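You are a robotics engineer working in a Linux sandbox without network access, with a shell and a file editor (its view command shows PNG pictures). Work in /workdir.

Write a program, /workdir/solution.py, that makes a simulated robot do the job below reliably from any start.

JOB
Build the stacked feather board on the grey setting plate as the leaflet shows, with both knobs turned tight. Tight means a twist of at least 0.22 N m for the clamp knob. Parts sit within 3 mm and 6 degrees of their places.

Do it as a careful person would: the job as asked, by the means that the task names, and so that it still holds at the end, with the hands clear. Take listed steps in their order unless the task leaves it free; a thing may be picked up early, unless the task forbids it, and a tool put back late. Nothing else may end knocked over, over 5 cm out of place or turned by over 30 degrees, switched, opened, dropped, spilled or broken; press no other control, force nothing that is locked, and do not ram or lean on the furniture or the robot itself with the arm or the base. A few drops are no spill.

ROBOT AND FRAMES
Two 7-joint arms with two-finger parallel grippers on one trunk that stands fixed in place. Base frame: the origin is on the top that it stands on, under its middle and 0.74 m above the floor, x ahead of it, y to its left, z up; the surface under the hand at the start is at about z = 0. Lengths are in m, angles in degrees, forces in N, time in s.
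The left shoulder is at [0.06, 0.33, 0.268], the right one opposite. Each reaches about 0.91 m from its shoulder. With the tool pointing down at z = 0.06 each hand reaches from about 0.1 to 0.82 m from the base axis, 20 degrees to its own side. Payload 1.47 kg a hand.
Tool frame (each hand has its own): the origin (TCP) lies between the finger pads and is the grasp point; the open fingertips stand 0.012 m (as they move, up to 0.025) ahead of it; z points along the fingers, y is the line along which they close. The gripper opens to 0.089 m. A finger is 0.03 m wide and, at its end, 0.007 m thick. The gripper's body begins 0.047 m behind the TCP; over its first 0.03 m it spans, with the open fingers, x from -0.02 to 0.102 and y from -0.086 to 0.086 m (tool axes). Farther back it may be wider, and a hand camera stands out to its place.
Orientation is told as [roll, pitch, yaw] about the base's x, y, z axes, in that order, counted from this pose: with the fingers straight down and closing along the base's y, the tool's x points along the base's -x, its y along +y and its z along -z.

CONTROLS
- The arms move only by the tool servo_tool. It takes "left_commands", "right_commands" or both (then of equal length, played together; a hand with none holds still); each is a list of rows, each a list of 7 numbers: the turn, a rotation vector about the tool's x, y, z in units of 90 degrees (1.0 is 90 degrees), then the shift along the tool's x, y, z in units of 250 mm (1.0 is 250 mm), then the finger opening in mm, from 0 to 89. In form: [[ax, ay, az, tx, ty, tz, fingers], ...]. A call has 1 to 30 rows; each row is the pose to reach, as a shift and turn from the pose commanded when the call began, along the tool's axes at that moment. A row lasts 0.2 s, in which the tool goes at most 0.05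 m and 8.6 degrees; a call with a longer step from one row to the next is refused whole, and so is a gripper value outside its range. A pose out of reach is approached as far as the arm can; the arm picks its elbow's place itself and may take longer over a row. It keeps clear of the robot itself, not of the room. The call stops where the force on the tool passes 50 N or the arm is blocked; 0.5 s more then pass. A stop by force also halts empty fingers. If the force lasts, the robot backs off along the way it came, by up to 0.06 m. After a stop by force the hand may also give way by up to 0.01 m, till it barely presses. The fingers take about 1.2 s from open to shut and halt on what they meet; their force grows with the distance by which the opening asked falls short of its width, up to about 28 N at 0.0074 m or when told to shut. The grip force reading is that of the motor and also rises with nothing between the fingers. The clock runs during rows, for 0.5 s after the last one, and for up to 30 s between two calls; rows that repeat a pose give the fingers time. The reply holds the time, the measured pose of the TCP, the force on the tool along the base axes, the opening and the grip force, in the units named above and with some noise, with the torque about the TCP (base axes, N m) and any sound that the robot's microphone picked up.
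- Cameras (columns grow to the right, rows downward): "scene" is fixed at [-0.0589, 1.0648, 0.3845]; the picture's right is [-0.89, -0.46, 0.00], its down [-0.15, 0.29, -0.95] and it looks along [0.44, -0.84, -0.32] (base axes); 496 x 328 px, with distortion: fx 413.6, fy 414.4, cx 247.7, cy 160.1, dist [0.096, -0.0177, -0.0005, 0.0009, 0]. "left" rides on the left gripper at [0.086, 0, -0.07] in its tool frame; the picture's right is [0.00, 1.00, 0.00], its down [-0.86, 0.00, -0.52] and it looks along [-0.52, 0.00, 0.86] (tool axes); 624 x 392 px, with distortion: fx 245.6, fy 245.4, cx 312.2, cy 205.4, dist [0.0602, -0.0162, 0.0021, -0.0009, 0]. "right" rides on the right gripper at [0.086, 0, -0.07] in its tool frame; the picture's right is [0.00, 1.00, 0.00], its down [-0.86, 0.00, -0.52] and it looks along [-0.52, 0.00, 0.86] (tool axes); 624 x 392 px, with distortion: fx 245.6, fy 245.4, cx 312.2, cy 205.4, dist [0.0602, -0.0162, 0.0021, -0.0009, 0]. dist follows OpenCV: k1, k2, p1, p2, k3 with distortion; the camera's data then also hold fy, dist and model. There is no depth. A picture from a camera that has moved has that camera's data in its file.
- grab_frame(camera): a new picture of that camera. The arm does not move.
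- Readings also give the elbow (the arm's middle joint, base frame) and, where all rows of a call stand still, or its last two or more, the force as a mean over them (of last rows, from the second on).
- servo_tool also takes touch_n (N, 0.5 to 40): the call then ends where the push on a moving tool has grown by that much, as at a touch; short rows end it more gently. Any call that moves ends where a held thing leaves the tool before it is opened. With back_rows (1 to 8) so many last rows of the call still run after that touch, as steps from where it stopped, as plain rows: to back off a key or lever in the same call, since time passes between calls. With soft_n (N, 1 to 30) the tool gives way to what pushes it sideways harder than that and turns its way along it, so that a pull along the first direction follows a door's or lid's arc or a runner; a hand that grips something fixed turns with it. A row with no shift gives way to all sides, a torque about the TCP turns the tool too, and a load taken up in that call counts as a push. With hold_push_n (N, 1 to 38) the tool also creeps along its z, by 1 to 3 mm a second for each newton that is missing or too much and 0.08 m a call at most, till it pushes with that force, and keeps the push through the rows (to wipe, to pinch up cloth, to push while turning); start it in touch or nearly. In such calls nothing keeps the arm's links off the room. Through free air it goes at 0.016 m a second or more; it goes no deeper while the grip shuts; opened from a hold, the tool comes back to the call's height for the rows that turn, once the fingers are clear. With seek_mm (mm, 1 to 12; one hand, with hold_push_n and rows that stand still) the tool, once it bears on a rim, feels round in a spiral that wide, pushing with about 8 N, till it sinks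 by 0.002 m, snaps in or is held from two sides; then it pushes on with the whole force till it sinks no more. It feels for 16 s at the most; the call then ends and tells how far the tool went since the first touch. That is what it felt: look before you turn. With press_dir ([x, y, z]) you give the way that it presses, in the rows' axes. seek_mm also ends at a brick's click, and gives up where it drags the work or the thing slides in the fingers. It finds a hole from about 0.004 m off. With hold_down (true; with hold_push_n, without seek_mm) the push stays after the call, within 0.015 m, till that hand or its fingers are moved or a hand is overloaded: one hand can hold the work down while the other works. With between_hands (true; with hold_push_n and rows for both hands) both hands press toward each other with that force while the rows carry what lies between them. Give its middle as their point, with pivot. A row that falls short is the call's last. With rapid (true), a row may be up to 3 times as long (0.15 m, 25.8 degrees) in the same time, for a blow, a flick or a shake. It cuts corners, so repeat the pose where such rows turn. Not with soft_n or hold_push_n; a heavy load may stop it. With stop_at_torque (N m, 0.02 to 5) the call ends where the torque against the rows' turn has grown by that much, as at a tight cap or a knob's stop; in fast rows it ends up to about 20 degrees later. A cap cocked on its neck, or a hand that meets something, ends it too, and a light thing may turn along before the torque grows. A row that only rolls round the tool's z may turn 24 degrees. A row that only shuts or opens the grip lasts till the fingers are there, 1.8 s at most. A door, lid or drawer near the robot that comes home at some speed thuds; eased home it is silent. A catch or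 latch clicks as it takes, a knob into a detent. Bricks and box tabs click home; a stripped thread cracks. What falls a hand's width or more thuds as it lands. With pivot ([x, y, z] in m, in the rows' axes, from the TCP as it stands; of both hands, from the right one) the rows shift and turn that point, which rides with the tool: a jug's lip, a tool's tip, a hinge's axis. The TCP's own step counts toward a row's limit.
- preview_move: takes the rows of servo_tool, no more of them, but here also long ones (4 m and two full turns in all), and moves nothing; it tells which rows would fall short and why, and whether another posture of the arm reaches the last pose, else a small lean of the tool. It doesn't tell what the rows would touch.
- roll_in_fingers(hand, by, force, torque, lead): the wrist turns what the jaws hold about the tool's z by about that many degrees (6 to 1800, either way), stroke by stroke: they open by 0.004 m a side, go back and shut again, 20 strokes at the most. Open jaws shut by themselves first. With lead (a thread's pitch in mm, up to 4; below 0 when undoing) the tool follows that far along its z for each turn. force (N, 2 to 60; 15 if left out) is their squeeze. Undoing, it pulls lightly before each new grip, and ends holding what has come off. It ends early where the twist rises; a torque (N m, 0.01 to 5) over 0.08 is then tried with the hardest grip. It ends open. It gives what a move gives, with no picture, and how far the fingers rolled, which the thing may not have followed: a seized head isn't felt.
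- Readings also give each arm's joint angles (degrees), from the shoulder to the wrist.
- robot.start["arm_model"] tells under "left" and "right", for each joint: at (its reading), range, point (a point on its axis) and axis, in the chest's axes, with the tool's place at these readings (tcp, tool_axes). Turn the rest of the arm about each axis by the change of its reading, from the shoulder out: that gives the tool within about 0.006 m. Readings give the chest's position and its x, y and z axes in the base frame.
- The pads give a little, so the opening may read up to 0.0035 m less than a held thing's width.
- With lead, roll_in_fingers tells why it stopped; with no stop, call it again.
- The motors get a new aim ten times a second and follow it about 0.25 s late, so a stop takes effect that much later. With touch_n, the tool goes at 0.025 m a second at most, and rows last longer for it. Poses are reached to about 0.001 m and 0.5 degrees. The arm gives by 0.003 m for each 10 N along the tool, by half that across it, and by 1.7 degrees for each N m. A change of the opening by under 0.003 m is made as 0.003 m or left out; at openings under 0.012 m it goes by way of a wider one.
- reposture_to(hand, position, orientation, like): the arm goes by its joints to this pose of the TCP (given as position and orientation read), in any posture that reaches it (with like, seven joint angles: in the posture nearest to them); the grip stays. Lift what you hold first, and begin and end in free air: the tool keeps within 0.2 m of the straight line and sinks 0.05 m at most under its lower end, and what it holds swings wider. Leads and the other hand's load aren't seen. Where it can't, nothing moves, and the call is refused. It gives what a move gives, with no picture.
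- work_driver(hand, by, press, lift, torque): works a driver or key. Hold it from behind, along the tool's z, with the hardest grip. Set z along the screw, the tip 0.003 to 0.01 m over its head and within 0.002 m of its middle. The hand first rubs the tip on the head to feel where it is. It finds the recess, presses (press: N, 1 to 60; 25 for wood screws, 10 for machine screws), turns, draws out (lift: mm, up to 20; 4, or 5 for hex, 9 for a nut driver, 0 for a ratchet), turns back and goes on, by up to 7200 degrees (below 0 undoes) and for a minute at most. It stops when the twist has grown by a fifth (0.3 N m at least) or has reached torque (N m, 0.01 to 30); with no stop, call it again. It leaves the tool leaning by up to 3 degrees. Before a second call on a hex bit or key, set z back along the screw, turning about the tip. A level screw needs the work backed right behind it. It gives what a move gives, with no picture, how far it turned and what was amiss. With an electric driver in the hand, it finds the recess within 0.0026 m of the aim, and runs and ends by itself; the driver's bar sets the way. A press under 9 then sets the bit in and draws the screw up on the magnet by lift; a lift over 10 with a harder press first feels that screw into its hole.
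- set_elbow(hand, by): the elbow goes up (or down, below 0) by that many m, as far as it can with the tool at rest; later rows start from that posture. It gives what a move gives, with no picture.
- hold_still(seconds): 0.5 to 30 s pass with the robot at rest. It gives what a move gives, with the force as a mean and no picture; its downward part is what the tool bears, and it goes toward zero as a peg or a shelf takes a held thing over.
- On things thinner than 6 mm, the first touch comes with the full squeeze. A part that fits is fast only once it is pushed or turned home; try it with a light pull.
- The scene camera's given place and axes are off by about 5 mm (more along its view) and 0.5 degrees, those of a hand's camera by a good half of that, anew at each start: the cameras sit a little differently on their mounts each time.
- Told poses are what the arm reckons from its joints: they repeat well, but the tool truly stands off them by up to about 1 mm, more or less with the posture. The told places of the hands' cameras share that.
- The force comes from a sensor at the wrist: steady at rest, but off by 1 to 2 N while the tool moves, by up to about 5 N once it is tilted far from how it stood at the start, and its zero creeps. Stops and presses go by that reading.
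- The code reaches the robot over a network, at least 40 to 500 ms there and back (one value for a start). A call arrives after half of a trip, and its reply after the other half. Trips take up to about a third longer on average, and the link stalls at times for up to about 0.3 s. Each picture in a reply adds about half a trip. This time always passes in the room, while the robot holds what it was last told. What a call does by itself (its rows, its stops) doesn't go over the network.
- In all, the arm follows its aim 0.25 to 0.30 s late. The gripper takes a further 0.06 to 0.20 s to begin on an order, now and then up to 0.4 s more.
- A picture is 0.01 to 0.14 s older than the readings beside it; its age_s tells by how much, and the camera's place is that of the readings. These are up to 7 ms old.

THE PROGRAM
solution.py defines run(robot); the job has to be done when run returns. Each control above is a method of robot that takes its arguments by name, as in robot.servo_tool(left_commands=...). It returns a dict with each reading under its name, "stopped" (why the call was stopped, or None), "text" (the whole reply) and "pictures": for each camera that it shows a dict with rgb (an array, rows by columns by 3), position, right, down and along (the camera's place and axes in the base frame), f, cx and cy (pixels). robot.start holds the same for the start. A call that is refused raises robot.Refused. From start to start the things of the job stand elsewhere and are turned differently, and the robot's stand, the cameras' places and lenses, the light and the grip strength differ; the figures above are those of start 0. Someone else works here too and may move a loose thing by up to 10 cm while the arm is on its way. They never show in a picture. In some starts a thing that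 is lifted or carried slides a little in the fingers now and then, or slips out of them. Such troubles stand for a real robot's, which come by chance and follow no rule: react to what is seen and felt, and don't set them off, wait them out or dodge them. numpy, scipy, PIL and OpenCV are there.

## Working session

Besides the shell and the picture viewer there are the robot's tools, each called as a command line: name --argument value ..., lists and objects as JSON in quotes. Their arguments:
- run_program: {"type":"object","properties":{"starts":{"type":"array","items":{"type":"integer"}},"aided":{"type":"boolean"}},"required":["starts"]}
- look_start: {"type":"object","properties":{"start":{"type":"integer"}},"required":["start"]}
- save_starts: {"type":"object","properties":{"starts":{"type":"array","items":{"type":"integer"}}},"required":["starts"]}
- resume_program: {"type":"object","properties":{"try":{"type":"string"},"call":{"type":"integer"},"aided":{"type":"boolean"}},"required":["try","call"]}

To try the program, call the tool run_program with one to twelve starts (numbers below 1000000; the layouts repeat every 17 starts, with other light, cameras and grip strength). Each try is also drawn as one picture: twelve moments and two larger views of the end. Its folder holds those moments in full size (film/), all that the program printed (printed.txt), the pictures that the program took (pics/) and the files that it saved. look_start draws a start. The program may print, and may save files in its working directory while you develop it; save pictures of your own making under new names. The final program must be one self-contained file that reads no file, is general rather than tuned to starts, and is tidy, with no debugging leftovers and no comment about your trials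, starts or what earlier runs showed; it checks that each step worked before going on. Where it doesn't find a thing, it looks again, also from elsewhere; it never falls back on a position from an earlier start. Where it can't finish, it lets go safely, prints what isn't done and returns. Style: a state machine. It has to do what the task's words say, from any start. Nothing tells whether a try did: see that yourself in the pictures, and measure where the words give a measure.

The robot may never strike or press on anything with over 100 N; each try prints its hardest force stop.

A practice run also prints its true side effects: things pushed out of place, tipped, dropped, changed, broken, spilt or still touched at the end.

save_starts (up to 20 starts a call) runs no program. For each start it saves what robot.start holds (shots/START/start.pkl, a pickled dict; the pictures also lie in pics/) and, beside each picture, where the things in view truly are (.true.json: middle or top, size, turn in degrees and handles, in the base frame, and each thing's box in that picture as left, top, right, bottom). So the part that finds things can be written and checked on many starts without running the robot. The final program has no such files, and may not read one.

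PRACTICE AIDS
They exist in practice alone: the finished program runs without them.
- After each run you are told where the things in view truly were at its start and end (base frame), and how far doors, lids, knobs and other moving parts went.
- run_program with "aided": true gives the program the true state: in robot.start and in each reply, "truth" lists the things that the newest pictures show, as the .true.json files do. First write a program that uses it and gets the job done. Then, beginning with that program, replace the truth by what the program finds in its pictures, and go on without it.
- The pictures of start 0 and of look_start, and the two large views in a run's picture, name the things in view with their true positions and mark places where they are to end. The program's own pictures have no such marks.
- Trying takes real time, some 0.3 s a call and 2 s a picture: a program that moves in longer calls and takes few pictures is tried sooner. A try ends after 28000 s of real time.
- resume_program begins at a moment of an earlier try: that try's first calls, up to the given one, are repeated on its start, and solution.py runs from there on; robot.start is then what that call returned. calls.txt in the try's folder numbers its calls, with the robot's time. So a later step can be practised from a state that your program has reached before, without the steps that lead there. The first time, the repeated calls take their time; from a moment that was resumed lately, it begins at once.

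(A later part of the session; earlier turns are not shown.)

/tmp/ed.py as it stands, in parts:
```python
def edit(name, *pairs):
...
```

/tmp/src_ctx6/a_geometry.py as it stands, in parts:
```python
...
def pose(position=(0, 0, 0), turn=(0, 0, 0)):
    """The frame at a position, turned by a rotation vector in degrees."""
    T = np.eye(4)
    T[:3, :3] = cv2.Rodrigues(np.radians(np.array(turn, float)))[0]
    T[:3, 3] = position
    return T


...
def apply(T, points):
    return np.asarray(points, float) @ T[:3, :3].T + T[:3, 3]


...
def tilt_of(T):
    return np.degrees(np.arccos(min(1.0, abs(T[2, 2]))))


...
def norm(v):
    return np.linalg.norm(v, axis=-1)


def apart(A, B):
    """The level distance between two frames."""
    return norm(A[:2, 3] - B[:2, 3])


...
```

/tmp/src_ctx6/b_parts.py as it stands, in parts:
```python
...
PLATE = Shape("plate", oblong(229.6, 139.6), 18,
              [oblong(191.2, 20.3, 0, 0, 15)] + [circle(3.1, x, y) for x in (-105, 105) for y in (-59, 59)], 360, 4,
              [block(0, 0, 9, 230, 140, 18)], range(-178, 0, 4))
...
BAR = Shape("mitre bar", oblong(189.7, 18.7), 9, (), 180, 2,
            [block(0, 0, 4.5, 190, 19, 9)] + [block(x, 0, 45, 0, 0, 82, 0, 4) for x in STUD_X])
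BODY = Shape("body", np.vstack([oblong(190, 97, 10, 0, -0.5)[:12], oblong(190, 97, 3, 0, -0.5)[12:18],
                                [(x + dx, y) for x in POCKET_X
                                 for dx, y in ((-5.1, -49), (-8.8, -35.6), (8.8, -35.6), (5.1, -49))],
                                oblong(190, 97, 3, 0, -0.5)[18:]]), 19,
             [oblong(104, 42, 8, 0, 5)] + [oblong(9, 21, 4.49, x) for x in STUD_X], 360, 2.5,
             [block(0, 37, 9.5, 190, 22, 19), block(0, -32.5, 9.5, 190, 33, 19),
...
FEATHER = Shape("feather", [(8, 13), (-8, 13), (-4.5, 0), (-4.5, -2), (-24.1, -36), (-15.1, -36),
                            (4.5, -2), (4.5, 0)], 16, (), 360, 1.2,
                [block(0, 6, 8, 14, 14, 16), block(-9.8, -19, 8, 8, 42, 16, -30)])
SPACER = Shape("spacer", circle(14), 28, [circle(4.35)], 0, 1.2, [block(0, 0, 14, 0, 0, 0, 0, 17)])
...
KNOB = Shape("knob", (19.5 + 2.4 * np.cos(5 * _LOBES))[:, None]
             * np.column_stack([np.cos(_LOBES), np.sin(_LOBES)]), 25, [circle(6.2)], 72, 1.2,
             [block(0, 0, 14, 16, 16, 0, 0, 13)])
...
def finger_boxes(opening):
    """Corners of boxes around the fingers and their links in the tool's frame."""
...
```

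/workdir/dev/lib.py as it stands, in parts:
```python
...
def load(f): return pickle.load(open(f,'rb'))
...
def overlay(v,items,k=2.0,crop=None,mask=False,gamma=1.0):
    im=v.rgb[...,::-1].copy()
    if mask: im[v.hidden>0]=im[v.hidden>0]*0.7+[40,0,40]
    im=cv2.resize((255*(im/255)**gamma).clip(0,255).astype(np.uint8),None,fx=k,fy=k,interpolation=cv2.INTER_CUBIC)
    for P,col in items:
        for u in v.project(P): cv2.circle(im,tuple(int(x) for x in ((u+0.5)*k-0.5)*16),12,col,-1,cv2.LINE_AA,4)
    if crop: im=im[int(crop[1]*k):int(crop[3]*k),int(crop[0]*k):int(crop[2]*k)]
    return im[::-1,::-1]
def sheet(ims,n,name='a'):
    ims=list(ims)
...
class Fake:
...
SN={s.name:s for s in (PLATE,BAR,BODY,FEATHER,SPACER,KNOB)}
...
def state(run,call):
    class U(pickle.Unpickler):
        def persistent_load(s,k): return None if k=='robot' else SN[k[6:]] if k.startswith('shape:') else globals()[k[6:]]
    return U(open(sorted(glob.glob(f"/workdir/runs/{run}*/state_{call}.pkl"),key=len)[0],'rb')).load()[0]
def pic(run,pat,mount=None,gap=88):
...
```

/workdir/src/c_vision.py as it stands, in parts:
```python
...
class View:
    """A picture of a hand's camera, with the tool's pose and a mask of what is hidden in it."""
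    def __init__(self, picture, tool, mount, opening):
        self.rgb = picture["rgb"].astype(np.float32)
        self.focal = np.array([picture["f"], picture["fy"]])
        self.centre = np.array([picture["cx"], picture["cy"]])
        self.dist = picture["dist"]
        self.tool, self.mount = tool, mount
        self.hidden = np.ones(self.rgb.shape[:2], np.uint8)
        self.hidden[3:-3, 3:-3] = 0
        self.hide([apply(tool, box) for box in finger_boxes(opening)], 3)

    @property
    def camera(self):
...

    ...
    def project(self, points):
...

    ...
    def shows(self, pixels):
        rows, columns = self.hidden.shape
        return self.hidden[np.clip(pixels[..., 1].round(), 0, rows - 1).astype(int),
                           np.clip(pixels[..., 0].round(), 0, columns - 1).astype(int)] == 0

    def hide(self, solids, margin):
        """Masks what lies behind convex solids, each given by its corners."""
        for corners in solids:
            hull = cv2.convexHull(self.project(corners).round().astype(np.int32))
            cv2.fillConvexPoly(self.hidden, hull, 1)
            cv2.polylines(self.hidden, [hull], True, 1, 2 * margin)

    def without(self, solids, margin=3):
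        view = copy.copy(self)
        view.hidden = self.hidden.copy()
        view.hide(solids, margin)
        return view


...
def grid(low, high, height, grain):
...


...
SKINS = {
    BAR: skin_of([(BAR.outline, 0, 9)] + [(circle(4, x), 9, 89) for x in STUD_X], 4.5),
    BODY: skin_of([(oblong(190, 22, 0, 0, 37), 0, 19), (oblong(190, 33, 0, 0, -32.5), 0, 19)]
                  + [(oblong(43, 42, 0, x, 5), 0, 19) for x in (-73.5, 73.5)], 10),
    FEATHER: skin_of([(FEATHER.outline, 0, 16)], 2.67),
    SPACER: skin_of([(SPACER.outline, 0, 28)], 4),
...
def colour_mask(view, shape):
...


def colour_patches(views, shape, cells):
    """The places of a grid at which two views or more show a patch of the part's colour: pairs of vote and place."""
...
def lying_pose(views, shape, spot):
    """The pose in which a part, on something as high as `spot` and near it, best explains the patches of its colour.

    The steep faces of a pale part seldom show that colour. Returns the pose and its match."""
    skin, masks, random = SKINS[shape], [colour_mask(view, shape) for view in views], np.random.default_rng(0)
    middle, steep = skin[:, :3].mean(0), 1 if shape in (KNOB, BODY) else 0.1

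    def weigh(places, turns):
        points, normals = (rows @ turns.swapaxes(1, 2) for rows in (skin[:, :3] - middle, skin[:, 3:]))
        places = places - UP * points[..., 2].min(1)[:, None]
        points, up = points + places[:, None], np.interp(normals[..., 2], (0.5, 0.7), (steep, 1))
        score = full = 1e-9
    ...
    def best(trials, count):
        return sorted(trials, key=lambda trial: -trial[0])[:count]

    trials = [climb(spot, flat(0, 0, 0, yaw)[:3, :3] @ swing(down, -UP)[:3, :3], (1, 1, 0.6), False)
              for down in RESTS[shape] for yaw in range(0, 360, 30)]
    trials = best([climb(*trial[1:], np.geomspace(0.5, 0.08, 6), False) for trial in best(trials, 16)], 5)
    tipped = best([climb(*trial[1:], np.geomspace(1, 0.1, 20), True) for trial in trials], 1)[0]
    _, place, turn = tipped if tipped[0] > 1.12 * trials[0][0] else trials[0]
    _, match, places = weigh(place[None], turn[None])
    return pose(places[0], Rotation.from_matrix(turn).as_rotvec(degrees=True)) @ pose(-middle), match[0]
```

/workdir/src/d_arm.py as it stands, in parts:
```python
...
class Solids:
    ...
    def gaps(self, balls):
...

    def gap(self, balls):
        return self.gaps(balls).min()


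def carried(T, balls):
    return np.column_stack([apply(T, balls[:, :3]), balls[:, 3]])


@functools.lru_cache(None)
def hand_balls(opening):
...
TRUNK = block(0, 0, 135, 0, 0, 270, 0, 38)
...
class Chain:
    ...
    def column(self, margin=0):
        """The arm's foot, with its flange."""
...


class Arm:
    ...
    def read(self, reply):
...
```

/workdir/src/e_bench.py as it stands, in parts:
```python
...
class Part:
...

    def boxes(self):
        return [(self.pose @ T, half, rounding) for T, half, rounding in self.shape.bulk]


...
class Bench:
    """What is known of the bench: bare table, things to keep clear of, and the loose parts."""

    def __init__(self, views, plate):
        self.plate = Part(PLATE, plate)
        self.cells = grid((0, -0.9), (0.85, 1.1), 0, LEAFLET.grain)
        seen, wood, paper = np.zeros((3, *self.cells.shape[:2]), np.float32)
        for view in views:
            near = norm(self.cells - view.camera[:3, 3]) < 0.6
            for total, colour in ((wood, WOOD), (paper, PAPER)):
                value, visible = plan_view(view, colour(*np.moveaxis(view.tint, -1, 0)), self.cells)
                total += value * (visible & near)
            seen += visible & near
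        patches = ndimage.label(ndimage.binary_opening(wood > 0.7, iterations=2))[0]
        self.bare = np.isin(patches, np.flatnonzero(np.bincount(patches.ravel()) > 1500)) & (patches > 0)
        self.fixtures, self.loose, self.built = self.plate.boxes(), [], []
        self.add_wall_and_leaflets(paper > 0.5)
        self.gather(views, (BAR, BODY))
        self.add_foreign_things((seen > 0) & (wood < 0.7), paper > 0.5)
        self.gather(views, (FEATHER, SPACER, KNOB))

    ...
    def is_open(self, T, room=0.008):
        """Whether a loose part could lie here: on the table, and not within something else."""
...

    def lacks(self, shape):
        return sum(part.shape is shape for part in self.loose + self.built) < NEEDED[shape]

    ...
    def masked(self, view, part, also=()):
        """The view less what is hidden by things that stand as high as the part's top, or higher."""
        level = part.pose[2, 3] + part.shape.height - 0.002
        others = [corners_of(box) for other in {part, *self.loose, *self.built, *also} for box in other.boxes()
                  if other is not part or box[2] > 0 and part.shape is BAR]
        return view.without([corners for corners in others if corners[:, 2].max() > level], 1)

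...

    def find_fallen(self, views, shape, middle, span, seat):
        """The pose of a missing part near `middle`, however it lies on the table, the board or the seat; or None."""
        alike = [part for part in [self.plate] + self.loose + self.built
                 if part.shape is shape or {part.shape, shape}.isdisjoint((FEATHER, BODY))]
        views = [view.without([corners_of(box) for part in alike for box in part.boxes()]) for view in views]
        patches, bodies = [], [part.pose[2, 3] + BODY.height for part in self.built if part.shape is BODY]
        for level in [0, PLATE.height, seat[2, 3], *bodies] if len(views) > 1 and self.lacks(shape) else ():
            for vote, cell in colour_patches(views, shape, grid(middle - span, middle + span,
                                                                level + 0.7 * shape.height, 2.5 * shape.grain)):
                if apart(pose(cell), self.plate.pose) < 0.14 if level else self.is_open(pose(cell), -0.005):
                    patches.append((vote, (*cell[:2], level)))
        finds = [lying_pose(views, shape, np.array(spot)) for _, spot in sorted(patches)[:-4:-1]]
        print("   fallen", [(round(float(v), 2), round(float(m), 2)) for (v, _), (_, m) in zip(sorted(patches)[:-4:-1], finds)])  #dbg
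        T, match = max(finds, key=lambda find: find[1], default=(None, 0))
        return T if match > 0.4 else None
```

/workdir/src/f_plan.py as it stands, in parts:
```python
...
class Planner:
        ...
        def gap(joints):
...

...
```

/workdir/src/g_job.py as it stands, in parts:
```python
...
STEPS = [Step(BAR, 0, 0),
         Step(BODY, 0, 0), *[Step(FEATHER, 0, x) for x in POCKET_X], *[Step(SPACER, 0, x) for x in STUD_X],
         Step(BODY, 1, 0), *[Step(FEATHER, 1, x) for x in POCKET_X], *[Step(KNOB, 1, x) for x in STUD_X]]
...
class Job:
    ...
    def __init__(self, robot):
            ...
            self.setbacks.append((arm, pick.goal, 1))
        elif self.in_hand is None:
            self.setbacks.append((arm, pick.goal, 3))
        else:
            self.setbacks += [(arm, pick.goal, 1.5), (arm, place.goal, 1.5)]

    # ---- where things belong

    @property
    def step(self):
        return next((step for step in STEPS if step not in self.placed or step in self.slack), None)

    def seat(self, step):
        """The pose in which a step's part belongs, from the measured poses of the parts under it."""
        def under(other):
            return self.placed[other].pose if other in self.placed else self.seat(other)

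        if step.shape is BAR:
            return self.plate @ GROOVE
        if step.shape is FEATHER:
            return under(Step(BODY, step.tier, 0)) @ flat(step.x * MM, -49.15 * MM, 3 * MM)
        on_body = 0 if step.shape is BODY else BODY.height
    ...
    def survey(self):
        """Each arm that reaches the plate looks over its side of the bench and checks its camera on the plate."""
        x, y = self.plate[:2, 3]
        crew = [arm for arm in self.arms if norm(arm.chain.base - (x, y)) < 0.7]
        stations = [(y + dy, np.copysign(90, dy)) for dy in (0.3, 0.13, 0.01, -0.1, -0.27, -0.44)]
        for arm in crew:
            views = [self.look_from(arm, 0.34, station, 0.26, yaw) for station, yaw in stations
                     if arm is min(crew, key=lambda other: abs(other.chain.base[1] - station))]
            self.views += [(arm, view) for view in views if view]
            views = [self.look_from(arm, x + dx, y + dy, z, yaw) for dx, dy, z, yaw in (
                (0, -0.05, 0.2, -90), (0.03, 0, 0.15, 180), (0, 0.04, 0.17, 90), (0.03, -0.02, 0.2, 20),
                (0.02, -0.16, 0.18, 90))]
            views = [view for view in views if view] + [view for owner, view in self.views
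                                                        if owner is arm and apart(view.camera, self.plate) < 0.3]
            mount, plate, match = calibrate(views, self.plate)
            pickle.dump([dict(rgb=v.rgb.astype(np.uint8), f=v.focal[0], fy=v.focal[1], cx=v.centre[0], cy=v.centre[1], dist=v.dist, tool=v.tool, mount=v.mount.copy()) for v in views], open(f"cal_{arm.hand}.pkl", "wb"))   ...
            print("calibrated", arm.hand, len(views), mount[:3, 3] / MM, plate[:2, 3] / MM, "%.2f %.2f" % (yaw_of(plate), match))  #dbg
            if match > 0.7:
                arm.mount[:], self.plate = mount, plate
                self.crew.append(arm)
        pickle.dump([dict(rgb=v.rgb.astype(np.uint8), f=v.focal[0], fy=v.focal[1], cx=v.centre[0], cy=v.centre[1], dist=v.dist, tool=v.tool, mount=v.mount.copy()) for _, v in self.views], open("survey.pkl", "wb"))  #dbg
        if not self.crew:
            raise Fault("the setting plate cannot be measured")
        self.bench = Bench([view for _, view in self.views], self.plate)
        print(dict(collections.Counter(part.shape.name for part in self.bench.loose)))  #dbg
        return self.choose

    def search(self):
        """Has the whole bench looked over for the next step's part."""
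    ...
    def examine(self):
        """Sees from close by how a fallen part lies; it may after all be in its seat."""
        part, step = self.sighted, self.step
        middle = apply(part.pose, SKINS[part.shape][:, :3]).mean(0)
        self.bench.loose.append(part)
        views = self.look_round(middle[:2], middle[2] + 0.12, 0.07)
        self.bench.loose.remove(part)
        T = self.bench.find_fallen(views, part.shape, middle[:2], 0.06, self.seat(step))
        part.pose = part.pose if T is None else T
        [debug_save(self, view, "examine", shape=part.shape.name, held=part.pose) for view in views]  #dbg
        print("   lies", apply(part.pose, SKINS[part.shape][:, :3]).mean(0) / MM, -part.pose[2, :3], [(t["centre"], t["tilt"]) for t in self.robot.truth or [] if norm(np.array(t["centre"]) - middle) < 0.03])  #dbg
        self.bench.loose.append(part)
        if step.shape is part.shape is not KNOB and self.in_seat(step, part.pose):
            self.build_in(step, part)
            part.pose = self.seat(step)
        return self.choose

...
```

View /workdir/v/a.png

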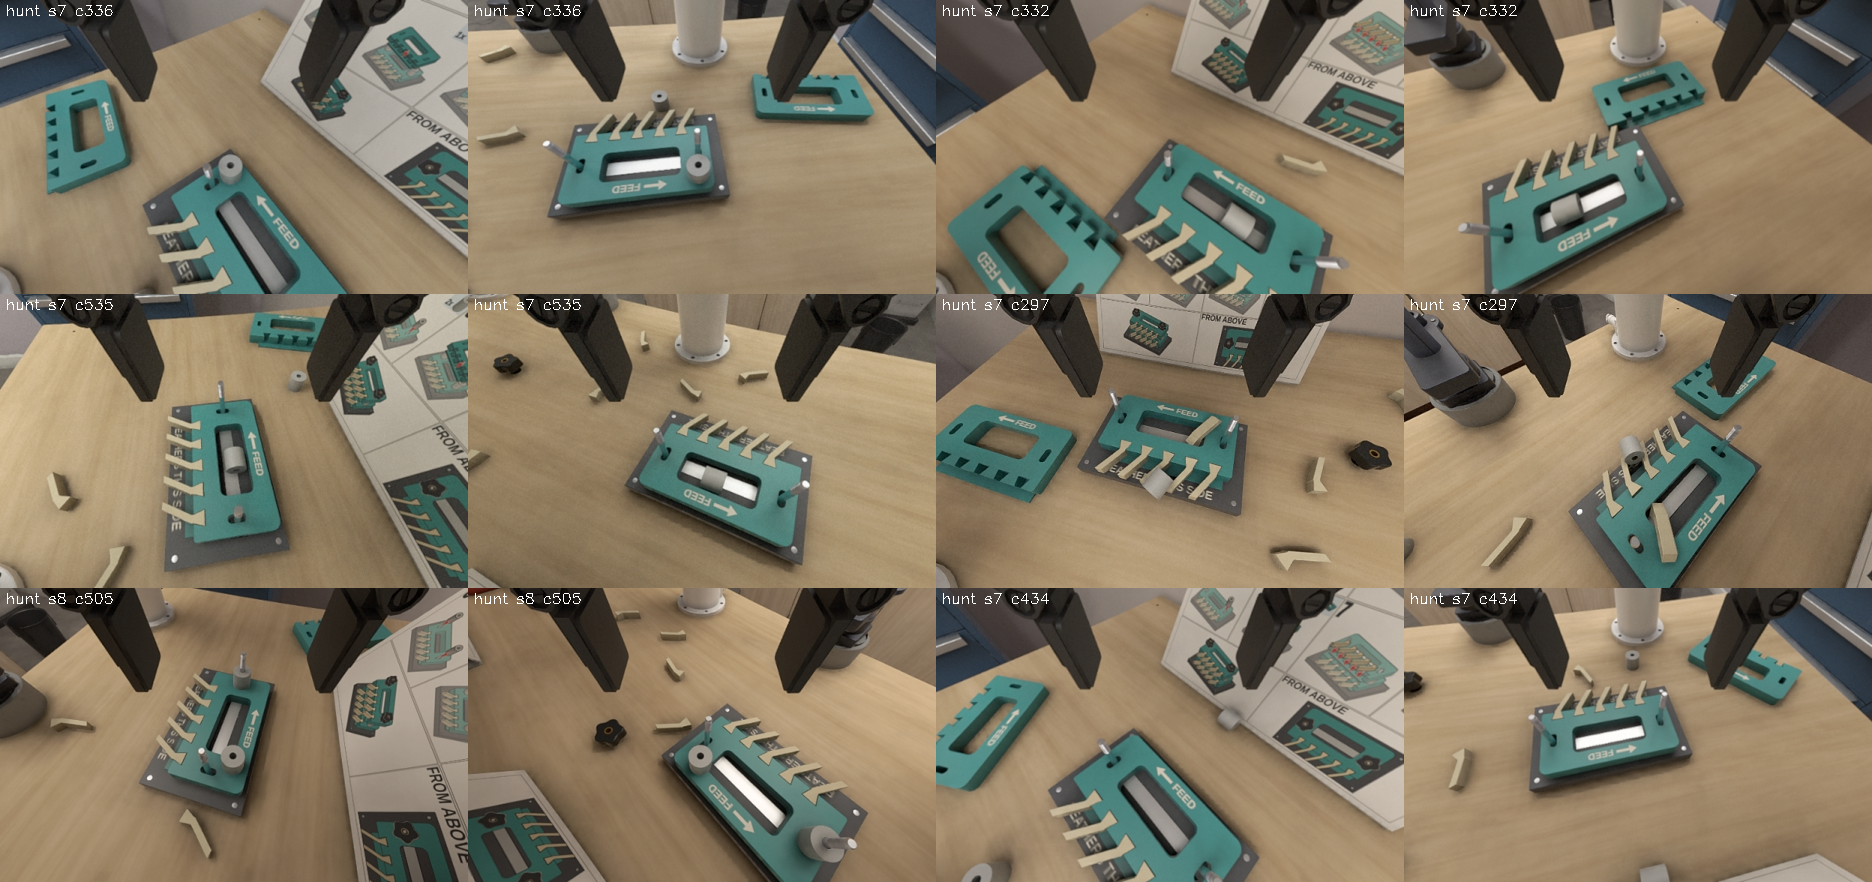

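```bash
cd /workdir; python - <<'E'
import glob,re
for f in sorted(glob.glob('runs/0[23]*/log.txt')):
    L=open(f).read().splitlines(); cur=None; ev=[]; n=0
    for i,l in enumerate(L):
        m=re.match(r'\s+(\(\d, [-\d.]+\)|None)\s+(fallen )?(\w+).*\] (left|right) \[(.*)\] gap \S+ lean (\d+)',l)
        if m: cur=m[3]+('*' if m[2] else '')+('' if m[1]!='None' else '~'); n+=1
        if 'left the tool' in l or 'not between' in l and not l.startswith('take'): ev.append(f'{n}:{cur} DROP({l.split(":")[0]})')
        if 'has slid' in l:
            h=re.search(r'held \[(.*?)\] (\S+) (\S+)',L[i-1]); ev.append(f'{n}:{cur} slid {h and h[1].split()[0]}/{h and h[3]}')
    if ev: print(f.split('/')[1],n,ev)
E
grep -B8 -A12 "check: the knob" runs/034_start10/log.txt | sed 's/  */ /g' | cut -c1-150 | head -36
```

```text
026_start0 22 ['11:spacer slid 0.84/0.95']
026_start2 23 ['6:feather slid 2.07/0.71', '6:feather DROP(set_down)', '7:feather slid 2.07/0.71', '10:feather DROP(carry)', '12:feather DROP(carry)']
027_start10 27 ['6:feather slid 1.24/0.69', '10:spacer slid -0.2/0.89', '11:spacer slid 0.4/0.95', '16:feather slid 1.96/0.68', '17:feather slid 1.94/0.68']
027_start11 24 ['1:mitre slid 0.43/0.86', '2:mitre slid 0.41/0.89']
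027_start12 35 ['27:feather~ DROP(carry)']
027_start16 30 ['1:mitre slid -0.46/0.98']
027_start6 43 ['4:feather slid 2.31/0.47', '12:feather DROP(take)', '26:feather DROP(recover)']
027_start8 53 ['4:feather slid 1.52/0.68', '13:feather DROP(carry)']
030_start2 46 ['43:feather*~ DROP(carry)']
031_start2 7 ['1:feather*~ DROP(take)', '3:feather*~ DROP(take)', '4:feather*~ DROP(take)', '5:feather*~ DROP(take)', '6:feather*~ DROP(take)', '7:feather*~ DROP(take)']
032_start2 16 ['4:feather*~ DROP(take)', '14:feather~ DROP(carry)']
033_start13 15 ['10:spacer slid 2.54/0.72']
033_start2 1 ['1:feather~ DROP(carry)']
033_start21 29 ['6:feather DROP(carry)', '14:body DROP(carry)', '17:feather slid 2.79/0.73', '21:feather DROP(take)']
034_start10 38 ['14:feather slid 2.13/0.70', '16:feather~ DROP(carry)', '23:feather~ DROP(carry)', '25:feather slid 2.02/0.72']
034_start11 18 ['12:feather*~ DROP(carry)']
034_start12 16 ['5:feather*~ DROP(take)', '8:feather slid 2./0.63']
034_start16 30 ['11:feather*~ DROP(carry)', '14:feather*~ DROP(carry)']
034_start3 34 ['4:body slid 0.06/0.23', '5:body slid -0.05/0.23', '6:body slid -0.12/0.23']
 enter (0, 0) [ 0.1 0.21 -4.2 ] [ 0.8 -0.1 -0.4] False
[start_thread call 1040 t 1884]
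 knob z 91.1 [-45. 1.2 -2.9 134.2 0.2 44.7 113.8]
 axis [ 1.24 0.56 -0.32] [350.51 648.61 90.48] 0.59
 stroke [ 0.02 -0.03 -0.14] 0.03 -102 False
 stroke [-0.91 0.73 -0.47] -0.05 -2 True
 0.12 0.18 0.27 0.35 0.34 0.45 z 82.7
 check body [ 0.9 -0.71] -0.6 0.55 0.94 check knob [-0.27 -0.1 ] 0.0 1.00 0.40
check: the knob is not in its seat
[recover call 1096 t 2040]
[choose call 1099 t 2042]
 axis [ 0.24 0.16 -0.35] [350.5 648.2 83.65] 0.50
 stroke [-2.08 -0.46 1.06] -0.16 113 True
 0.21 0.39 z 84.2
 check body [ 1.05 -0.48] -0.8 0.38 0.89 check knob [-0.2 0.39] 0.0 1.00 1.00
[choose call 1115 t 2065]
 (1, 78.0) knob [439. 718.] left [-46. 17. 0. 105. -0. 58. 132.] gap 18 lean 0 0 
 close [0.04 0.13] -0.3 1.00 0.63
 gap 42.0 [ 0.55 -0.18 0.92]
DROP knob (1, 78.0) 0.05 [0.1 0.14 0.17]
carry: test drop
--
 enter (0, 0) [ 0.26 0.1 -4.3 ] [ 0.8 -0.5 0.5] False
[start_thread call 1156 t 2124]
 knob z 91.2 [-29.8 -17.4 0.4 153.3 0.2 44.2 96.4]
 axis [ 0.74 0.31 -0.1 ] [350.53 492.41 90.91] 0.56
 stroke [ 0.3 0.47 -0.41] 0.01 -108 False
 stroke [-0.5 0.04 0.04] -0.09 -11 True
 0.14 0.17 0.15 0.02 0.08 0.34 0.29 0.39 z 83.2
 check body [ 0.37 -1.23] -1.0 0.51 0.90 check knob [-1.04 -0.66] 0.0 1.00 0.40
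check: the knob is not in its seat
[recover call 1215 t 2283]
[choose call 1218 t 2285]
 axis [ 0.31 -0.31 0.11] [349.75 492.51 84.11] 0.73
 stroke [ 1.14 0.54 -0.11] -0.43 91 True
 0.45 z 83.9
```

```bash
cd /workdir; export OMP_NUM_THREADS=1; cat > dev/hunts.py <<'E'
# collects the hunt / examine views of runs, with the true place of the missing part
from lib import *
import re
out=[]
NAME={'feather':'feather','spacer':'spacer','knob':'clamp knob','body':'feather board body','mitre bar':'mitre bar'}
for d in sorted(glob.glob('/workdir/runs/03[3-9]_*')+glob.glob('/workdir/runs/04*')):
    run=d.split('/')[-1]
    try: L=views(run)
    except Exception: continue
    calls=sorted(int(re.search(r'state_(\d+)',f)[1]) for f in glob.glob(d+'/state_*')); G=collections.defaultdict(list)
    for w in L:
        if w['tag'] in('hunt','examine'): G[w['call'],w['tag']].append(w)
    n=collections.Counter()
    for (c,tag),W in G.items():
        w=W[-1]; n[w['shape'],w['step'],tag]+=1
        if len(W)<2 or n[w['shape'],w['step'],tag]>(4 if tag=='hunt' else 2): continue
        known=[apply(T,SKINS[SN[nm]][:,:3]).mean(0) for nm,T in W[0]['built']+W[0]['loose'] if nm==w['shape']]
        tr=[t for x in L if x['call']==c for t in x['truth'] or [] if t['name']==NAME[w['shape']] and all(norm(np.array(t['centre'][:2])-k[:2])>0.012 or abs(t['centre'][2]-k[2])>0.012+0.04*(w['shape']=='mitre bar') for k in known)]
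        out.append(dict(run=run,call=c,tag=tag,state=max(x for x in calls if x<=c),shape=w['shape'],step=w['step'],built=w['built'],loose=w['loose'],
            place=w['place'] if tag=='hunt' else apply(w['held'],SKINS[SN[w['shape']]][:,:3]).mean(0)[:2],truth=list({tuple(t['centre']):(np.array(t['centre']),t['tilt']) for t in tr}.values()),
            views=[dict(rgb=x['rgb'],f=x['focal'][0],fy=x['focal'][1],cx=x['centre'][0],cy=x['centre'][1],dist=x['dist'],tool=x['tool'],mount=x['mount']) for x in W]))
pickle.dump(out,open('/tmp/hunts.pkl','wb')); print(collections.Counter((o['shape'],o['tag']) for o in out))
E
cd dev; python hunts.py; cat > x19.py <<'E'
from lib import *
H=load('/tmp/hunts.pkl'); ims=[]
for s in (0,4,5,7,12,15):
    h=[h for h in H if h['run']==f'034_start{s}' and h['shape']=='spacer'][0]
    for p in h['views'][:3]+h['views'][:3-len(h['views'])]:
        v=View(p,p['tool'],p['mount'],88); c=v.project(h['truth'][0][0][None])[0] if h['truth'] else (312,196); x,y=int(np.clip(c[0]-70,0,484)),int(np.clip(c[1]-55,0,282))
        ims+=[cv2.resize(a[y:y+110,x:x+140].astype(np.uint8),None,fx=1.5,fy=1.5) for a in (v.rgb[...,::-1],np.dstack([colour_mask(v,SPACER)*255]*3))]
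sheet(ims,6)
E
python x19.py
```

```text
Counter({('feather', 'hunt'): 72, ('spacer', 'hunt'): 36, ('feather', 'examine'): 34, ('spacer', 'examine'): 19, ('knob', 'hunt'): 6, ('mitre bar', 'hunt'): 4, ('knob', 'examine'): 3, ('body', 'hunt'): 1, ('body', 'examine'): 1})
```

View /workdir/v/a.png

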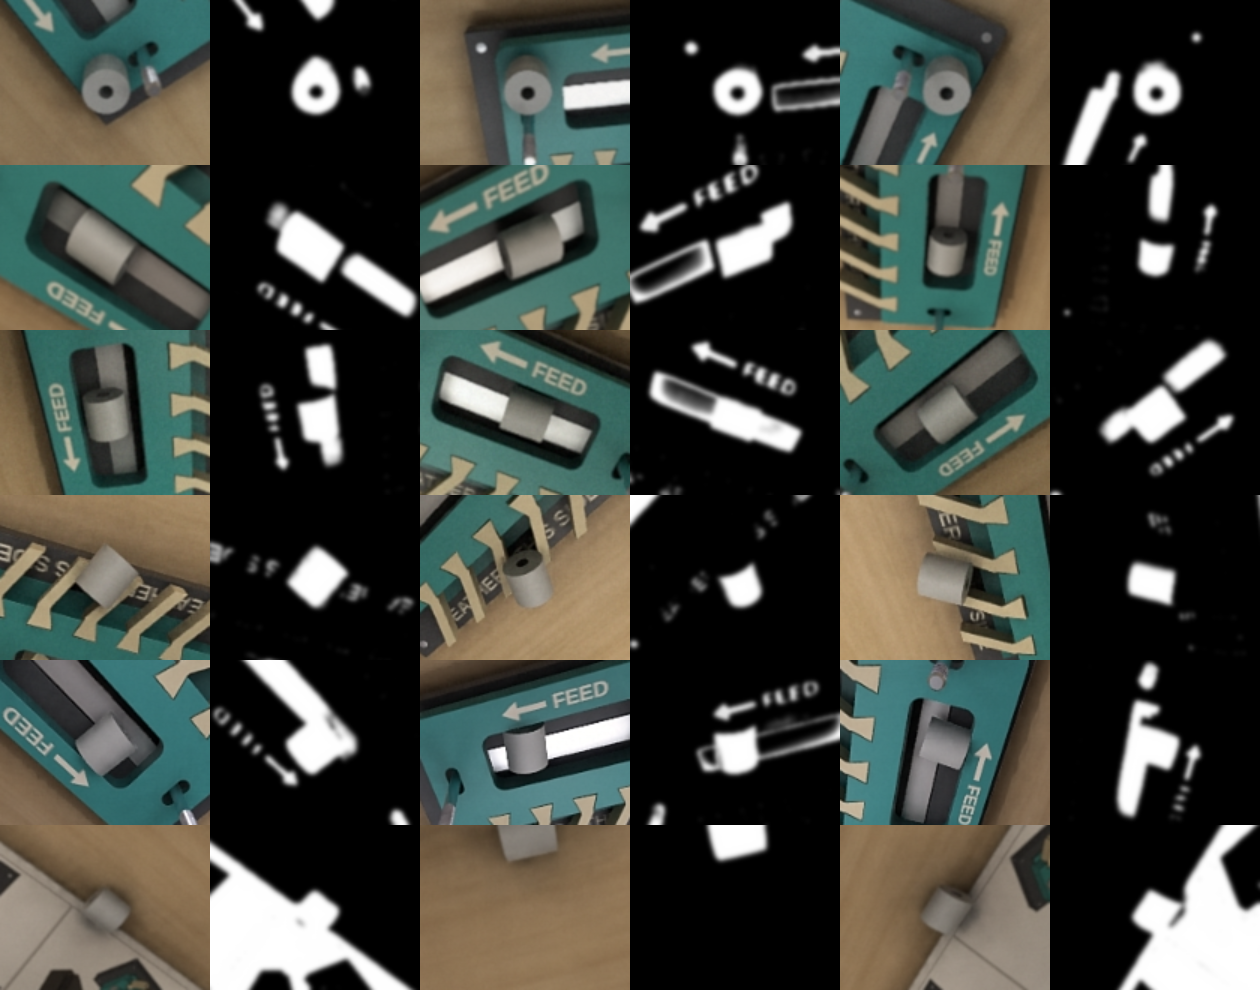

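```bash
cd /workdir; export OMP_NUM_THREADS=1; cp -r src /tmp/src_ctx8a; python - <<'E'
exec(open('/workdir/dev/ed.py').read())
edit('c_vision.py',
'''    def hide(self, solids, margin):
        """Masks what lies behind convex solids, each given by its corners."""
        for corners in solids:
            hull = cv2.convexHull(self.project(corners).round().astype(np.int32))
            cv2.fillConvexPoly(self.hidden, hull, 1)
            cv2.polylines(self.hidden, [hull], True, 1, 2 * margin)

    def without(self, solids, margin=3):
        view = copy.copy(self)
        view.hidden = self.hidden.copy()
        view.hide(solids, margin)
        return view
''','''    def covered(self, solids, margin):
        """The pixels that convex solids cover, each given by its corners."""
        cover = np.zeros(self.rgb.shape[:2], np.uint8)
        for corners in solids:
            hull = cv2.convexHull(self.project(corners).round().astype(np.int32))
            cv2.fillConvexPoly(cover, hull, 1)
            cv2.polylines(cover, [hull], True, 1, max(2 * margin, 1))
        return cover > 0

    def without(self, pixels):
        view = copy.copy(self)
        view.hidden = self.hidden | pixels
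        return view
''',
'''        self.hidden = np.ones(self.rgb.shape[:2], np.uint8)
        self.hidden[3:-3, 3:-3] = 0
        self.hide([apply(tool, box) for box in finger_boxes(opening)], 3)
''','''        self.hidden = self.covered([apply(tool, box) for box in finger_boxes(opening)], 3)
        self.hidden[:3] = self.hidden[-3:] = self.hidden[:, :3] = self.hidden[:, -3:] = True
''',
'''        return self.hidden[np.clip(pixels[..., 1].round(), 0, rows - 1).astype(int),
                           np.clip(pixels[..., 0].round(), 0, columns - 1).astype(int)] == 0
''','''        return ~self.hidden[np.clip(pixels[..., 1].round(), 0, rows - 1).astype(int),
                            np.clip(pixels[..., 0].round(), 0, columns - 1).astype(int)]
''',
'''    _, match, places = weigh(place[None], turn[None])
    return pose(places[0], Rotation.from_matrix(turn).as_rotvec(degrees=True)) @ pose(-middle), match[0]
''','''    _, match, places = weigh(place[None], turn[None])
    T = pose(places[0], Rotation.from_matrix(turn).as_rotvec(degrees=True)) @ pose(-middle)
    solid = [apply(T, skin[:, :3])]
    around = np.concatenate([mask[view.covered(solid, 10) & ~view.covered(solid, 4) & ~view.hidden]
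                             for view, mask in zip(views, masks)])
    print("     match %.2f around %.2f" % (match[0], around.mean()), apply(T, middle)) if globals().get("VERBOSE") else 0  #dbg
    return T, match[0] - around.sum() / (len(around) + 1)
''',
'''    The steep faces of a pale part seldom show that colour. Returns the pose and its match."""''',
'''    The steep faces of a pale part seldom show that colour. Returns the pose, and its match less that around it."""''')
edit('e_bench.py',
'''        return view.without([corners for corners in others if corners[:, 2].max() > level], 1)''',
'''        return view.without(view.covered([corners for corners in others if corners[:, 2].max() > level], 1))''',
('''    def find_fallen(self''',None),
'''    def unexplained(self, view, shape):
        """The view less the known things that could be taken for a part of this shape."""
        alike = {shape, *{KNOB: [PLATE], BAR: [PLATE, SPACER]}.get(shape, [])}
        pixels = np.zeros_like(view.hidden)
        for part in sorted([self.plate] + self.loose + self.built, key=lambda part: part.pose[2, 3]):
            if part.shape in alike or part.shape is BODY:
                pixels[view.covered(map(corners_of, part.boxes()), 3 * (part.shape in alike))] = part.shape in alike
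        return view.without(pixels)

    def find_fallen(self, views, shape, middle, span, seat):
        """The pose of a missing part near `middle`, however it lies on the table, the board or the seat; or None."""
        views = [self.unexplained(view, shape) for view in views]
        patches, bodies = [], [part.pose[2, 3] + BODY.height for part in self.built if part.shape is BODY]
        for level in {0, PLATE.height, seat[2, 3], *bodies} if len(views) > 1 and self.lacks(shape) else ():
            for vote, cell in colour_patches(views, shape, grid(middle - span, middle + span,
                                                                level + 0.7 * shape.height, 2.5 * shape.grain)):
                if apart(pose(cell), self.plate.pose) < 0.14 if level else self.is_open(pose(cell), -0.005):
                    patches.append((vote, (*cell[:2], level)))
        finds = [lying_pose(views, shape, np.array(spot)) for _, spot in sorted(patches)[:-6:-1]]
        finds = [(T, match) for T, match in finds if self.has_room(Part(shape, T))]
        print("   fallen", [round(float(m), 2) for _, m in finds])  #dbg
        T, match = max(finds, key=lambda find: find[1], default=(None, 0))
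        return T if match > 0.35 else None
''',
'''    def lacks(self, shape):''','''    def has_room(self, part):
        """Whether a part could be where it seems to be, without its middle being inside something else."""
        return Solids(self.fixtures).gap(np.array([[*part.middle, 0]])) > 0

    def lacks(self, shape):''',
'''    def boxes(self):
        return [(self.pose @ T''','''    @property
    def middle(self):
        return apply(self.pose, SKINS[self.shape][:, :3].mean(0))

    def boxes(self):
        return [(self.pose @ T''')
edit('g_job.py','''        middle = apply(part.pose, SKINS[part.shape][:, :3]).mean(0)
        self.bench.loose.append(part)''','''        middle = part.middle
        self.bench.loose.append(part)''')
E
cd dev; sed -i 's/v.hidden>0/v.hidden/g' lib.py; cat > x20.py <<'E'
from lib import *
import lib,io
from multiprocessing import Pool
H=load('/tmp/hunts.pkl')
def setup(h):
    j=state(h['run'],h['state']); B=j.bench; sh=SN[h['shape']]
    B.built=[Part(SN[n],T) for n,T in h['built']]; B.loose=[Part(SN[n],T,tilt_of(T)>5 or T[2,3]>0.003) for n,T in h['loose']]
    if h['tag']=='examine': B.loose=[p for p in B.loose if p.shape is not sh or norm(p.middle[:2]-h['place'])>0.004]
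    return j,B,sh,[View(p,p['tool'],p['mount'],88.8) for p in h['views']]
def one(i):
    h=H[i]; j,B,sh,V=setup(h); t=time.time(); o=io.StringIO(); lib.VERBOSE='-v' in sys.argv
    with contextlib.redirect_stdout(o): T=B.find_fallen(V,sh,h['place'],0.18 if h['tag']=='hunt' else 0.06,j.seat(STEPS[h['step']]))
    tr=[x for x in h['truth'] if norm(x[0][:2]-h['place'])<(0.2 if h['tag']=='hunt' else 0.07)]
    if not B.lacks(sh): return None
    m=None if T is None else Part(sh,T).middle
    e=min([norm(m-x[0]) for x in h['truth']],default=9) if T is not None else None
    kind='none' if T is None and not tr else 'MISS' if T is None else 'ok' if e<0.0065 else 'OFF' if e<0.03 else 'FALSE'
    return kind,h['shape'],f"{i} {h['run'][4:]} c{h['call']} {h['tag']} {h['shape']} {kind} {'' if m is None else (m*1000).round()} {'' if T is None else round(np.degrees(np.arccos(T[2,2])))} true {[((x[0]*1000).round().tolist(),x[1]) for x in tr]} {o.getvalue().strip()} t{time.time()-t:.0f}"
if __name__=='__main__':
    sel=[int(a) for a in sys.argv[1:] if a.isdigit()] or [i for i,h in enumerate(H) if h['shape'].split()[-1] in sys.argv or 'all' in sys.argv]
    with Pool(2) as p: R=[r for r in p.map(one,sel,1) if r]
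    for k,s,l in R:
        if k not in('none','ok') or '-a' in sys.argv and k=='ok' or '-v' in sys.argv: print(l)
    print(collections.Counter(r[:2] for r in R))
E
time python x20.py spacer knob body bar -a
```

```text
35 start0 c336 hunt spacer ok [377. 296.  49.] 178 true [([377.0, 296.0, 51.0], 0)] fallen [0.77, 0.32, 0.34] t3
36 start0 c343 examine spacer FALSE [600. 203.  14.] 90 true [] fallen [0.37, 0.22] t2
37 start0 c699 hunt spacer FALSE [603. 106.  73.] 101 true [] fallen [0.44, 0.27] t3
39 start0 c712 hunt spacer FALSE [572.  37.  14.] 90 true [] fallen [0.36, 0.3, 0.32] t3
40 start0 c718 hunt spacer ok [377. 294.  51.] 0 true [([377.0, 294.0, 51.0], 0)] fallen [0.68, 0.61] t3
42 start0 c731 hunt spacer FALSE [737. 556.  37.] 61 true [] fallen [0.36] t2
77 start10 c992 hunt knob OFF [445. 833.  10.] 180 true [] fallen [0.75] t2
78 start10 c998 examine knob ok [440. 827.  15.] 0 true [([439.0, 826.0, 13.0], 0)] fallen [0.58] t1
90 start11 c505 hunt spacer ok [377.   8.  50.] 178 true [([378.0, 9.0, 51.0], 0)] fallen [0.73, 0.73] t3
91 start11 c512 examine spacer FALSE [587.  45.  14.] 90 true [] fallen [0.39] t1
92 start11 c518 hunt spacer FALSE [ 575. -150.   14.] 90 true [] fallen [0.76, 0.35] t3
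95 start11 c542 hunt spacer ok [377.   9.  51.] 0 true [([378.0, 9.0, 51.0], 0)] fallen [0.71, 0.69, 0.17] t3
99 start12 c403 hunt spacer ok [308. 244.  29.] 84 true [([311.0, 244.0, 31.0], 90)] fallen [0.76, 0.8, 0.32] t2
101 start12 c430 hunt spacer OFF [308. 238.  32.] 90 true [] fallen [0.53, 0.64, 0.65, 0.45] t3
102 start12 c437 examine spacer FALSE [519. 235.  14.] 90 true [] fallen [0.37, 0.28] t1
106 start12 c516 hunt spacer FALSE [521. 418.  14.] 90 true [([311.0, 244.0, 31.0], 90)] fallen [0.68, 0.73, 0.68, 0.69] t3
113 start15 c434 hunt spacer ok [534. 240.  14.] 90 true [([533.0, 241.0, 13.0], 90)] fallen [0.45, 0.73, 0.64, 0.68] t3
114 start15 c441 examine spacer ok [532. 241.  14.] 90 true [] fallen [0.37, 0.17] t2
115 start15 c491 hunt spacer ok [531. 241.  14.] 90 true [([533.0, 241.0, 13.0], 90)] fallen [0.42, 0.3, 0.32, 0.4] t3
120 start15 c540 hunt spacer FALSE [730. -19.  14.] 90 true [([533.0, 241.0, 13.0], 90)] fallen [0.34, 0.36, 0.15, 0.39, 0.27] t3
134 start3 c86 hunt body ok [430. 232.  28.] 0 true [([430.0, 232.0, 23.0], 11)] fallen [0.73, 0.53, 0.73, 0.53, 0.54] t4
135 start3 c92 examine body ok [434. 232.  28.] 0 true [([430.0, 232.0, 23.0], 11)] fallen [0.4, 0.41, 0.59, 0.59, 0.41] t4
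136 start3 c573 hunt spacer ok [350. 249.  55.] 3 true [([351.0, 248.0, 56.0], 2)] fallen [0.7, 0.74, 0.42] t2
138 start4 c332 hunt spacer ok [351. 100.  29.] 95 true [([351.0, 103.0, 31.0], 90)] fallen [0.72, 0.68, 0.76, -0.49, 0.22] t3
139 start4 c365 hunt spacer ok [351. 102.  32.] 90 true [([351.0, 103.0, 31.0], 90)] fallen [0.52, 0.29] t3
141 start4 c384 hunt spacer FALSE [615. 205.  14.] 90 true [] fallen [0.37, 0.3, 0.39, 0.24] t3
143 start4 c397 hunt spacer FALSE [608. -20.  60.] 107 true [] fallen [0.36, 0.37, 0.15] t3
159 start5 c535 hunt spacer ok [357. 465.  29.] 88 true [([358.0, 465.0, 31.0], 90)] fallen [0.7, 0.72, 0.72] t2
160 start5 c566 hunt spacer ok [356. 467.  30.] 83 true [([358.0, 466.0, 31.0], 90)] fallen [0.53, 0.47, 0.46, 0.58] t3
162 start5 c579 hunt spacer FALSE [570. 466.  14.] 90 true [] fallen [0.31, 0.47] t3
164 start5 c593 hunt spacer FALSE [604. 570.  65.] 83 true [] fallen [0.33, 0.45] t3
168 start7 c297 hunt spacer ok [266. 112.  39.] 98 true [([268.0, 113.0, 42.0], 100)] fallen [0.83, 0.75, 0.36, 0.78, 0.33] t3
169 start7 c303 examine spacer ok [267. 112.  41.] 98 true [([268.0, 113.0, 42.0], 100)] fallen [0.77, 0.7] t1
170 start7 c339 hunt spacer ok [267. 111.  40.] 101 true [([268.0, 113.0, 42.0], 100)] fallen [0.79, 0.86, 0.67, 0.4, 0.24] t3
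171 start7 c345 hunt spacer FALSE [546. -45.  43.] 110 true [([268.0, 113.0, 42.0], 100)] fallen [0.51, 0.61] t3
172 start7 c352 examine spacer FALSE [564. -58.  45.] 77 true [] fallen [0.42] t1
173 start7 c358 hunt spacer FALSE [569. 127.  14.] 90 true [] fallen [0.21, 0.42] t3
174 start7 c364 hunt spacer ok [264. 111.  40.] 80 true [([268.0, 113.0, 42.0], 100)] fallen [0.51, 0.2] t3
175 start7 c371 examine spacer FALSE [564. -59.  45.] 77 true [] fallen [0.39] t1
Counter({('none', 'spacer'): 20, ('ok', 'spacer'): 17, ('FALSE', 'spacer'): 17, ('none', 'knob'): 7, ('ok', 'body'): 2, ('OFF', 'knob'): 1, ('ok', 'knob'): 1, ('OFF', 'spacer'): 1})
real	1m11.366s
user	2m19.455s
sys	0m1.313s
```

```bash
cd /workdir; export OMP_NUM_THREADS=1; python - <<'E'
exec(open('/workdir/dev/ed.py').read())
edit('c_vision.py',
'''    def without(self, pixels):''','''    def showing(self, solids):
        """The pixels whose rays meet one of the solids above the table."""
        rows, columns = self.hidden.shape
        pixels = np.stack(np.meshgrid(np.arange(0.5, columns, 2), np.arange(0.5, rows, 2)), -1)
        rays = cv2.undistortPoints(((pixels - self.centre) / self.focal).reshape(-1, 1, 2), np.eye(3), np.array(self.dist))
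        rays, eye = cv2.convertPointsToHomogeneous(rays)[:, 0] @ self.camera[:3, :3].T, self.camera[:3, 3]
        met = solids.meet(eye, rays, eye[2] / np.maximum(-rays[:, 2], 0.01))
        return met.reshape(pixels.shape[:2]).repeat(2, 0).repeat(2, 1)

    def without(self, pixels):''')
edit('d_arm.py',
'''        return self.gaps(balls).min()
''','''        return self.gaps(balls).min()

    def meet(self, start, rays, lengths):
        """Which rays meet a box before they end."""
        start, rays = self.turns @ start[:, None] + self.shifts, self.turns @ rays.T + 1e-12
        walls = [(side * (self.halves + self.roundings[..., None]) - start) / rays for side in (1, -1)]
        return (np.maximum(np.minimum(*walls).max(1), 0) < np.minimum(np.maximum(*walls).min(1), lengths)).any(0)
''')
edit('e_bench.py',
'''        pixels = np.zeros_like(view.hidden)
''','''        pixels = view.showing(Solids(self.fixtures[1:] + self.feet)) & (shape not in (FEATHER, BODY))
''',
'''    def __init__(self, views, plate):
        self.plate = Part(PLATE, plate)
''','''    def __init__(self, views, plate, feet):
        self.plate, self.feet = Part(PLATE, plate), feet
''')
edit('g_job.py','''        self.bench = Bench([view for _, view in self.views], self.plate)
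''','''        feet = [TRUNK] + [box for arm in self.arms for box in arm.chain.column()]
        self.bench = Bench([view for _, view in self.views], self.plate, feet)
''')
E
cd dev; python - <<'E'
s=open('lib.py').read()
s=s.replace("""    return U(open(sorted(glob.glob(f"/workdir/runs/{run}*/state_{call}.pkl"),key=len)[0],'rb')).load()[0]""","""    j=U(open(sorted(glob.glob(f"/workdir/runs/{run}*/state_{call}.pkl"),key=len)[0],'rb')).load()[0]
    j.bench.feet=[TRUNK]+[b for a in j.arms for b in a.chain.column()]; j.handy=getattr(j,'handy',set()); return j""")
open('lib.py','w').write(s)
E
time python x20.py spacer knob -a | cut -c1-170
```

```text
35 start0 c336 hunt spacer ok [377. 296.  49.] 178 true [([377.0, 296.0, 51.0], 0)] fallen [0.77, 0.34, 0.76, 0.33, -0.58] t3
37 start0 c699 hunt spacer FALSE [366. 196.  26.] 116 true [] fallen [0.4] t1
40 start0 c718 hunt spacer ok [377. 294.  51.] 0 true [([377.0, 294.0, 51.0], 0)] fallen [0.68, 0.26, 0.24] t3
42 start0 c731 hunt spacer FALSE [370. 217.  28.] 151 true [] fallen [0.51] t1
57 start1 c868 hunt knob FALSE [612.  83.  10.] 180 true [] fallen [0.58, 0.57] t2
60 start1 c1003 hunt knob FALSE [613.  82.  10.] 180 true [] fallen [0.53, -0.22, -0.22, -0.33] t3
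61 start1 c1007 examine knob FALSE [612.  84.  10.] 180 true [] fallen [0.49, 0.47] t1
62 start1 c1018 hunt knob FALSE [612.  82.  10.] 180 true [] fallen [0.57] t1
63 start1 c1042 examine knob FALSE [611.  83.  10.] 180 true [] fallen [0.51, 0.49] t1
77 start10 c992 hunt knob OFF [445. 833.  10.] 180 true [] fallen [0.75] t1
78 start10 c998 examine knob ok [440. 827.  15.] 0 true [([439.0, 826.0, 13.0], 0)] fallen [0.58] t1
90 start11 c505 hunt spacer ok [377.   8.  50.] 178 true [([378.0, 9.0, 51.0], 0)] fallen [0.73, 0.73, 0.27] t2
95 start11 c542 hunt spacer ok [377.   9.  51.] 0 true [([378.0, 9.0, 51.0], 0)] fallen [0.71, 0.69, 0.17] t2
99 start12 c403 hunt spacer ok [308. 244.  29.] 84 true [([311.0, 244.0, 31.0], 90)] fallen [0.76, 0.8] t2
101 start12 c430 hunt spacer OFF [308. 238.  32.] 90 true [] fallen [0.64, 0.65, 0.31] t2
106 start12 c516 hunt spacer OFF [305. 243.  26.] 15 true [([311.0, 244.0, 31.0], 90)] fallen [0.68, 0.68, 0.69, 0.44] t3
113 start15 c434 hunt spacer ok [528. 241.  14.] 90 true [([533.0, 241.0, 13.0], 90)] fallen [0.83, 0.24, 0.2, 0.2, 0.18] t3
114 start15 c441 examine spacer ok [530. 241.  14.] 90 true [] fallen [0.61] t1
115 start15 c491 hunt spacer ok [531. 241.  14.] 90 true [([533.0, 241.0, 13.0], 90)] fallen [0.6] t1
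120 start15 c540 hunt spacer ok [530. 241.  14.] 90 true [([533.0, 241.0, 13.0], 90)] fallen [0.51] t1
136 start3 c573 hunt spacer ok [350. 249.  55.] 3 true [([351.0, 248.0, 56.0], 2)] fallen [0.7, 0.74, 0.42] t2
138 start4 c332 hunt spacer ok [351. 100.  29.] 95 true [([351.0, 103.0, 31.0], 90)] fallen [0.72, 0.68, 0.76, -0.49, 0.22] t3
139 start4 c365 hunt spacer ok [351. 102.  30.] 89 true [([351.0, 103.0, 31.0], 90)] fallen [0.52, 0.56, 0.44] t2
143 start4 c397 hunt spacer FALSE [373. 141.  32.] 63 true [] fallen [0.52, 0.52] t1
159 start5 c535 hunt spacer ok [357. 465.  29.] 88 true [([358.0, 465.0, 31.0], 90)] fallen [0.7, 0.72, 0.72] t2
160 start5 c566 hunt spacer ok [356. 467.  30.] 83 true [([358.0, 466.0, 31.0], 90)] fallen [0.53, 0.58, 0.43] t2
164 start5 c593 hunt spacer ok [362. 467.  29.] 15 true [] fallen [0.33, 0.47] t1
165 start5 c607 hunt spacer ok [361. 468.  30.] 17 true [] fallen [0.45, 0.43] t1
168 start7 c297 hunt spacer ok [266. 112.  39.] 98 true [([268.0, 113.0, 42.0], 100)] fallen [0.83, 0.75, 0.36, 0.78, 0.33] t3
169 start7 c303 examine spacer ok [267. 112.  41.] 98 true [([268.0, 113.0, 42.0], 100)] fallen [0.77, 0.7] t1
170 start7 c339 hunt spacer ok [267. 111.  40.] 101 true [([268.0, 113.0, 42.0], 100)] fallen [0.79, 0.86, 0.24, 0.84, 0.24] t3
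171 start7 c345 hunt spacer ok [266. 111.  40.] 80 true [([268.0, 113.0, 42.0], 100)] fallen [0.51, 0.14, 0.05] t2
174 start7 c364 hunt spacer ok [264. 111.  40.] 80 true [([268.0, 113.0, 42.0], 100)] fallen [0.51, 0.2, 0.06] t2
Counter({('none', 'spacer'): 29, ('ok', 'spacer'): 21, ('FALSE', 'knob'): 5, ('FALSE', 'spacer'): 3, ('none', 'knob'): 2, ('OFF', 'spacer'): 2, ('OFF', 'knob'): 1, ('ok',
real	0m34.808s
user	1m3.349s
sys	0m3.158s
```

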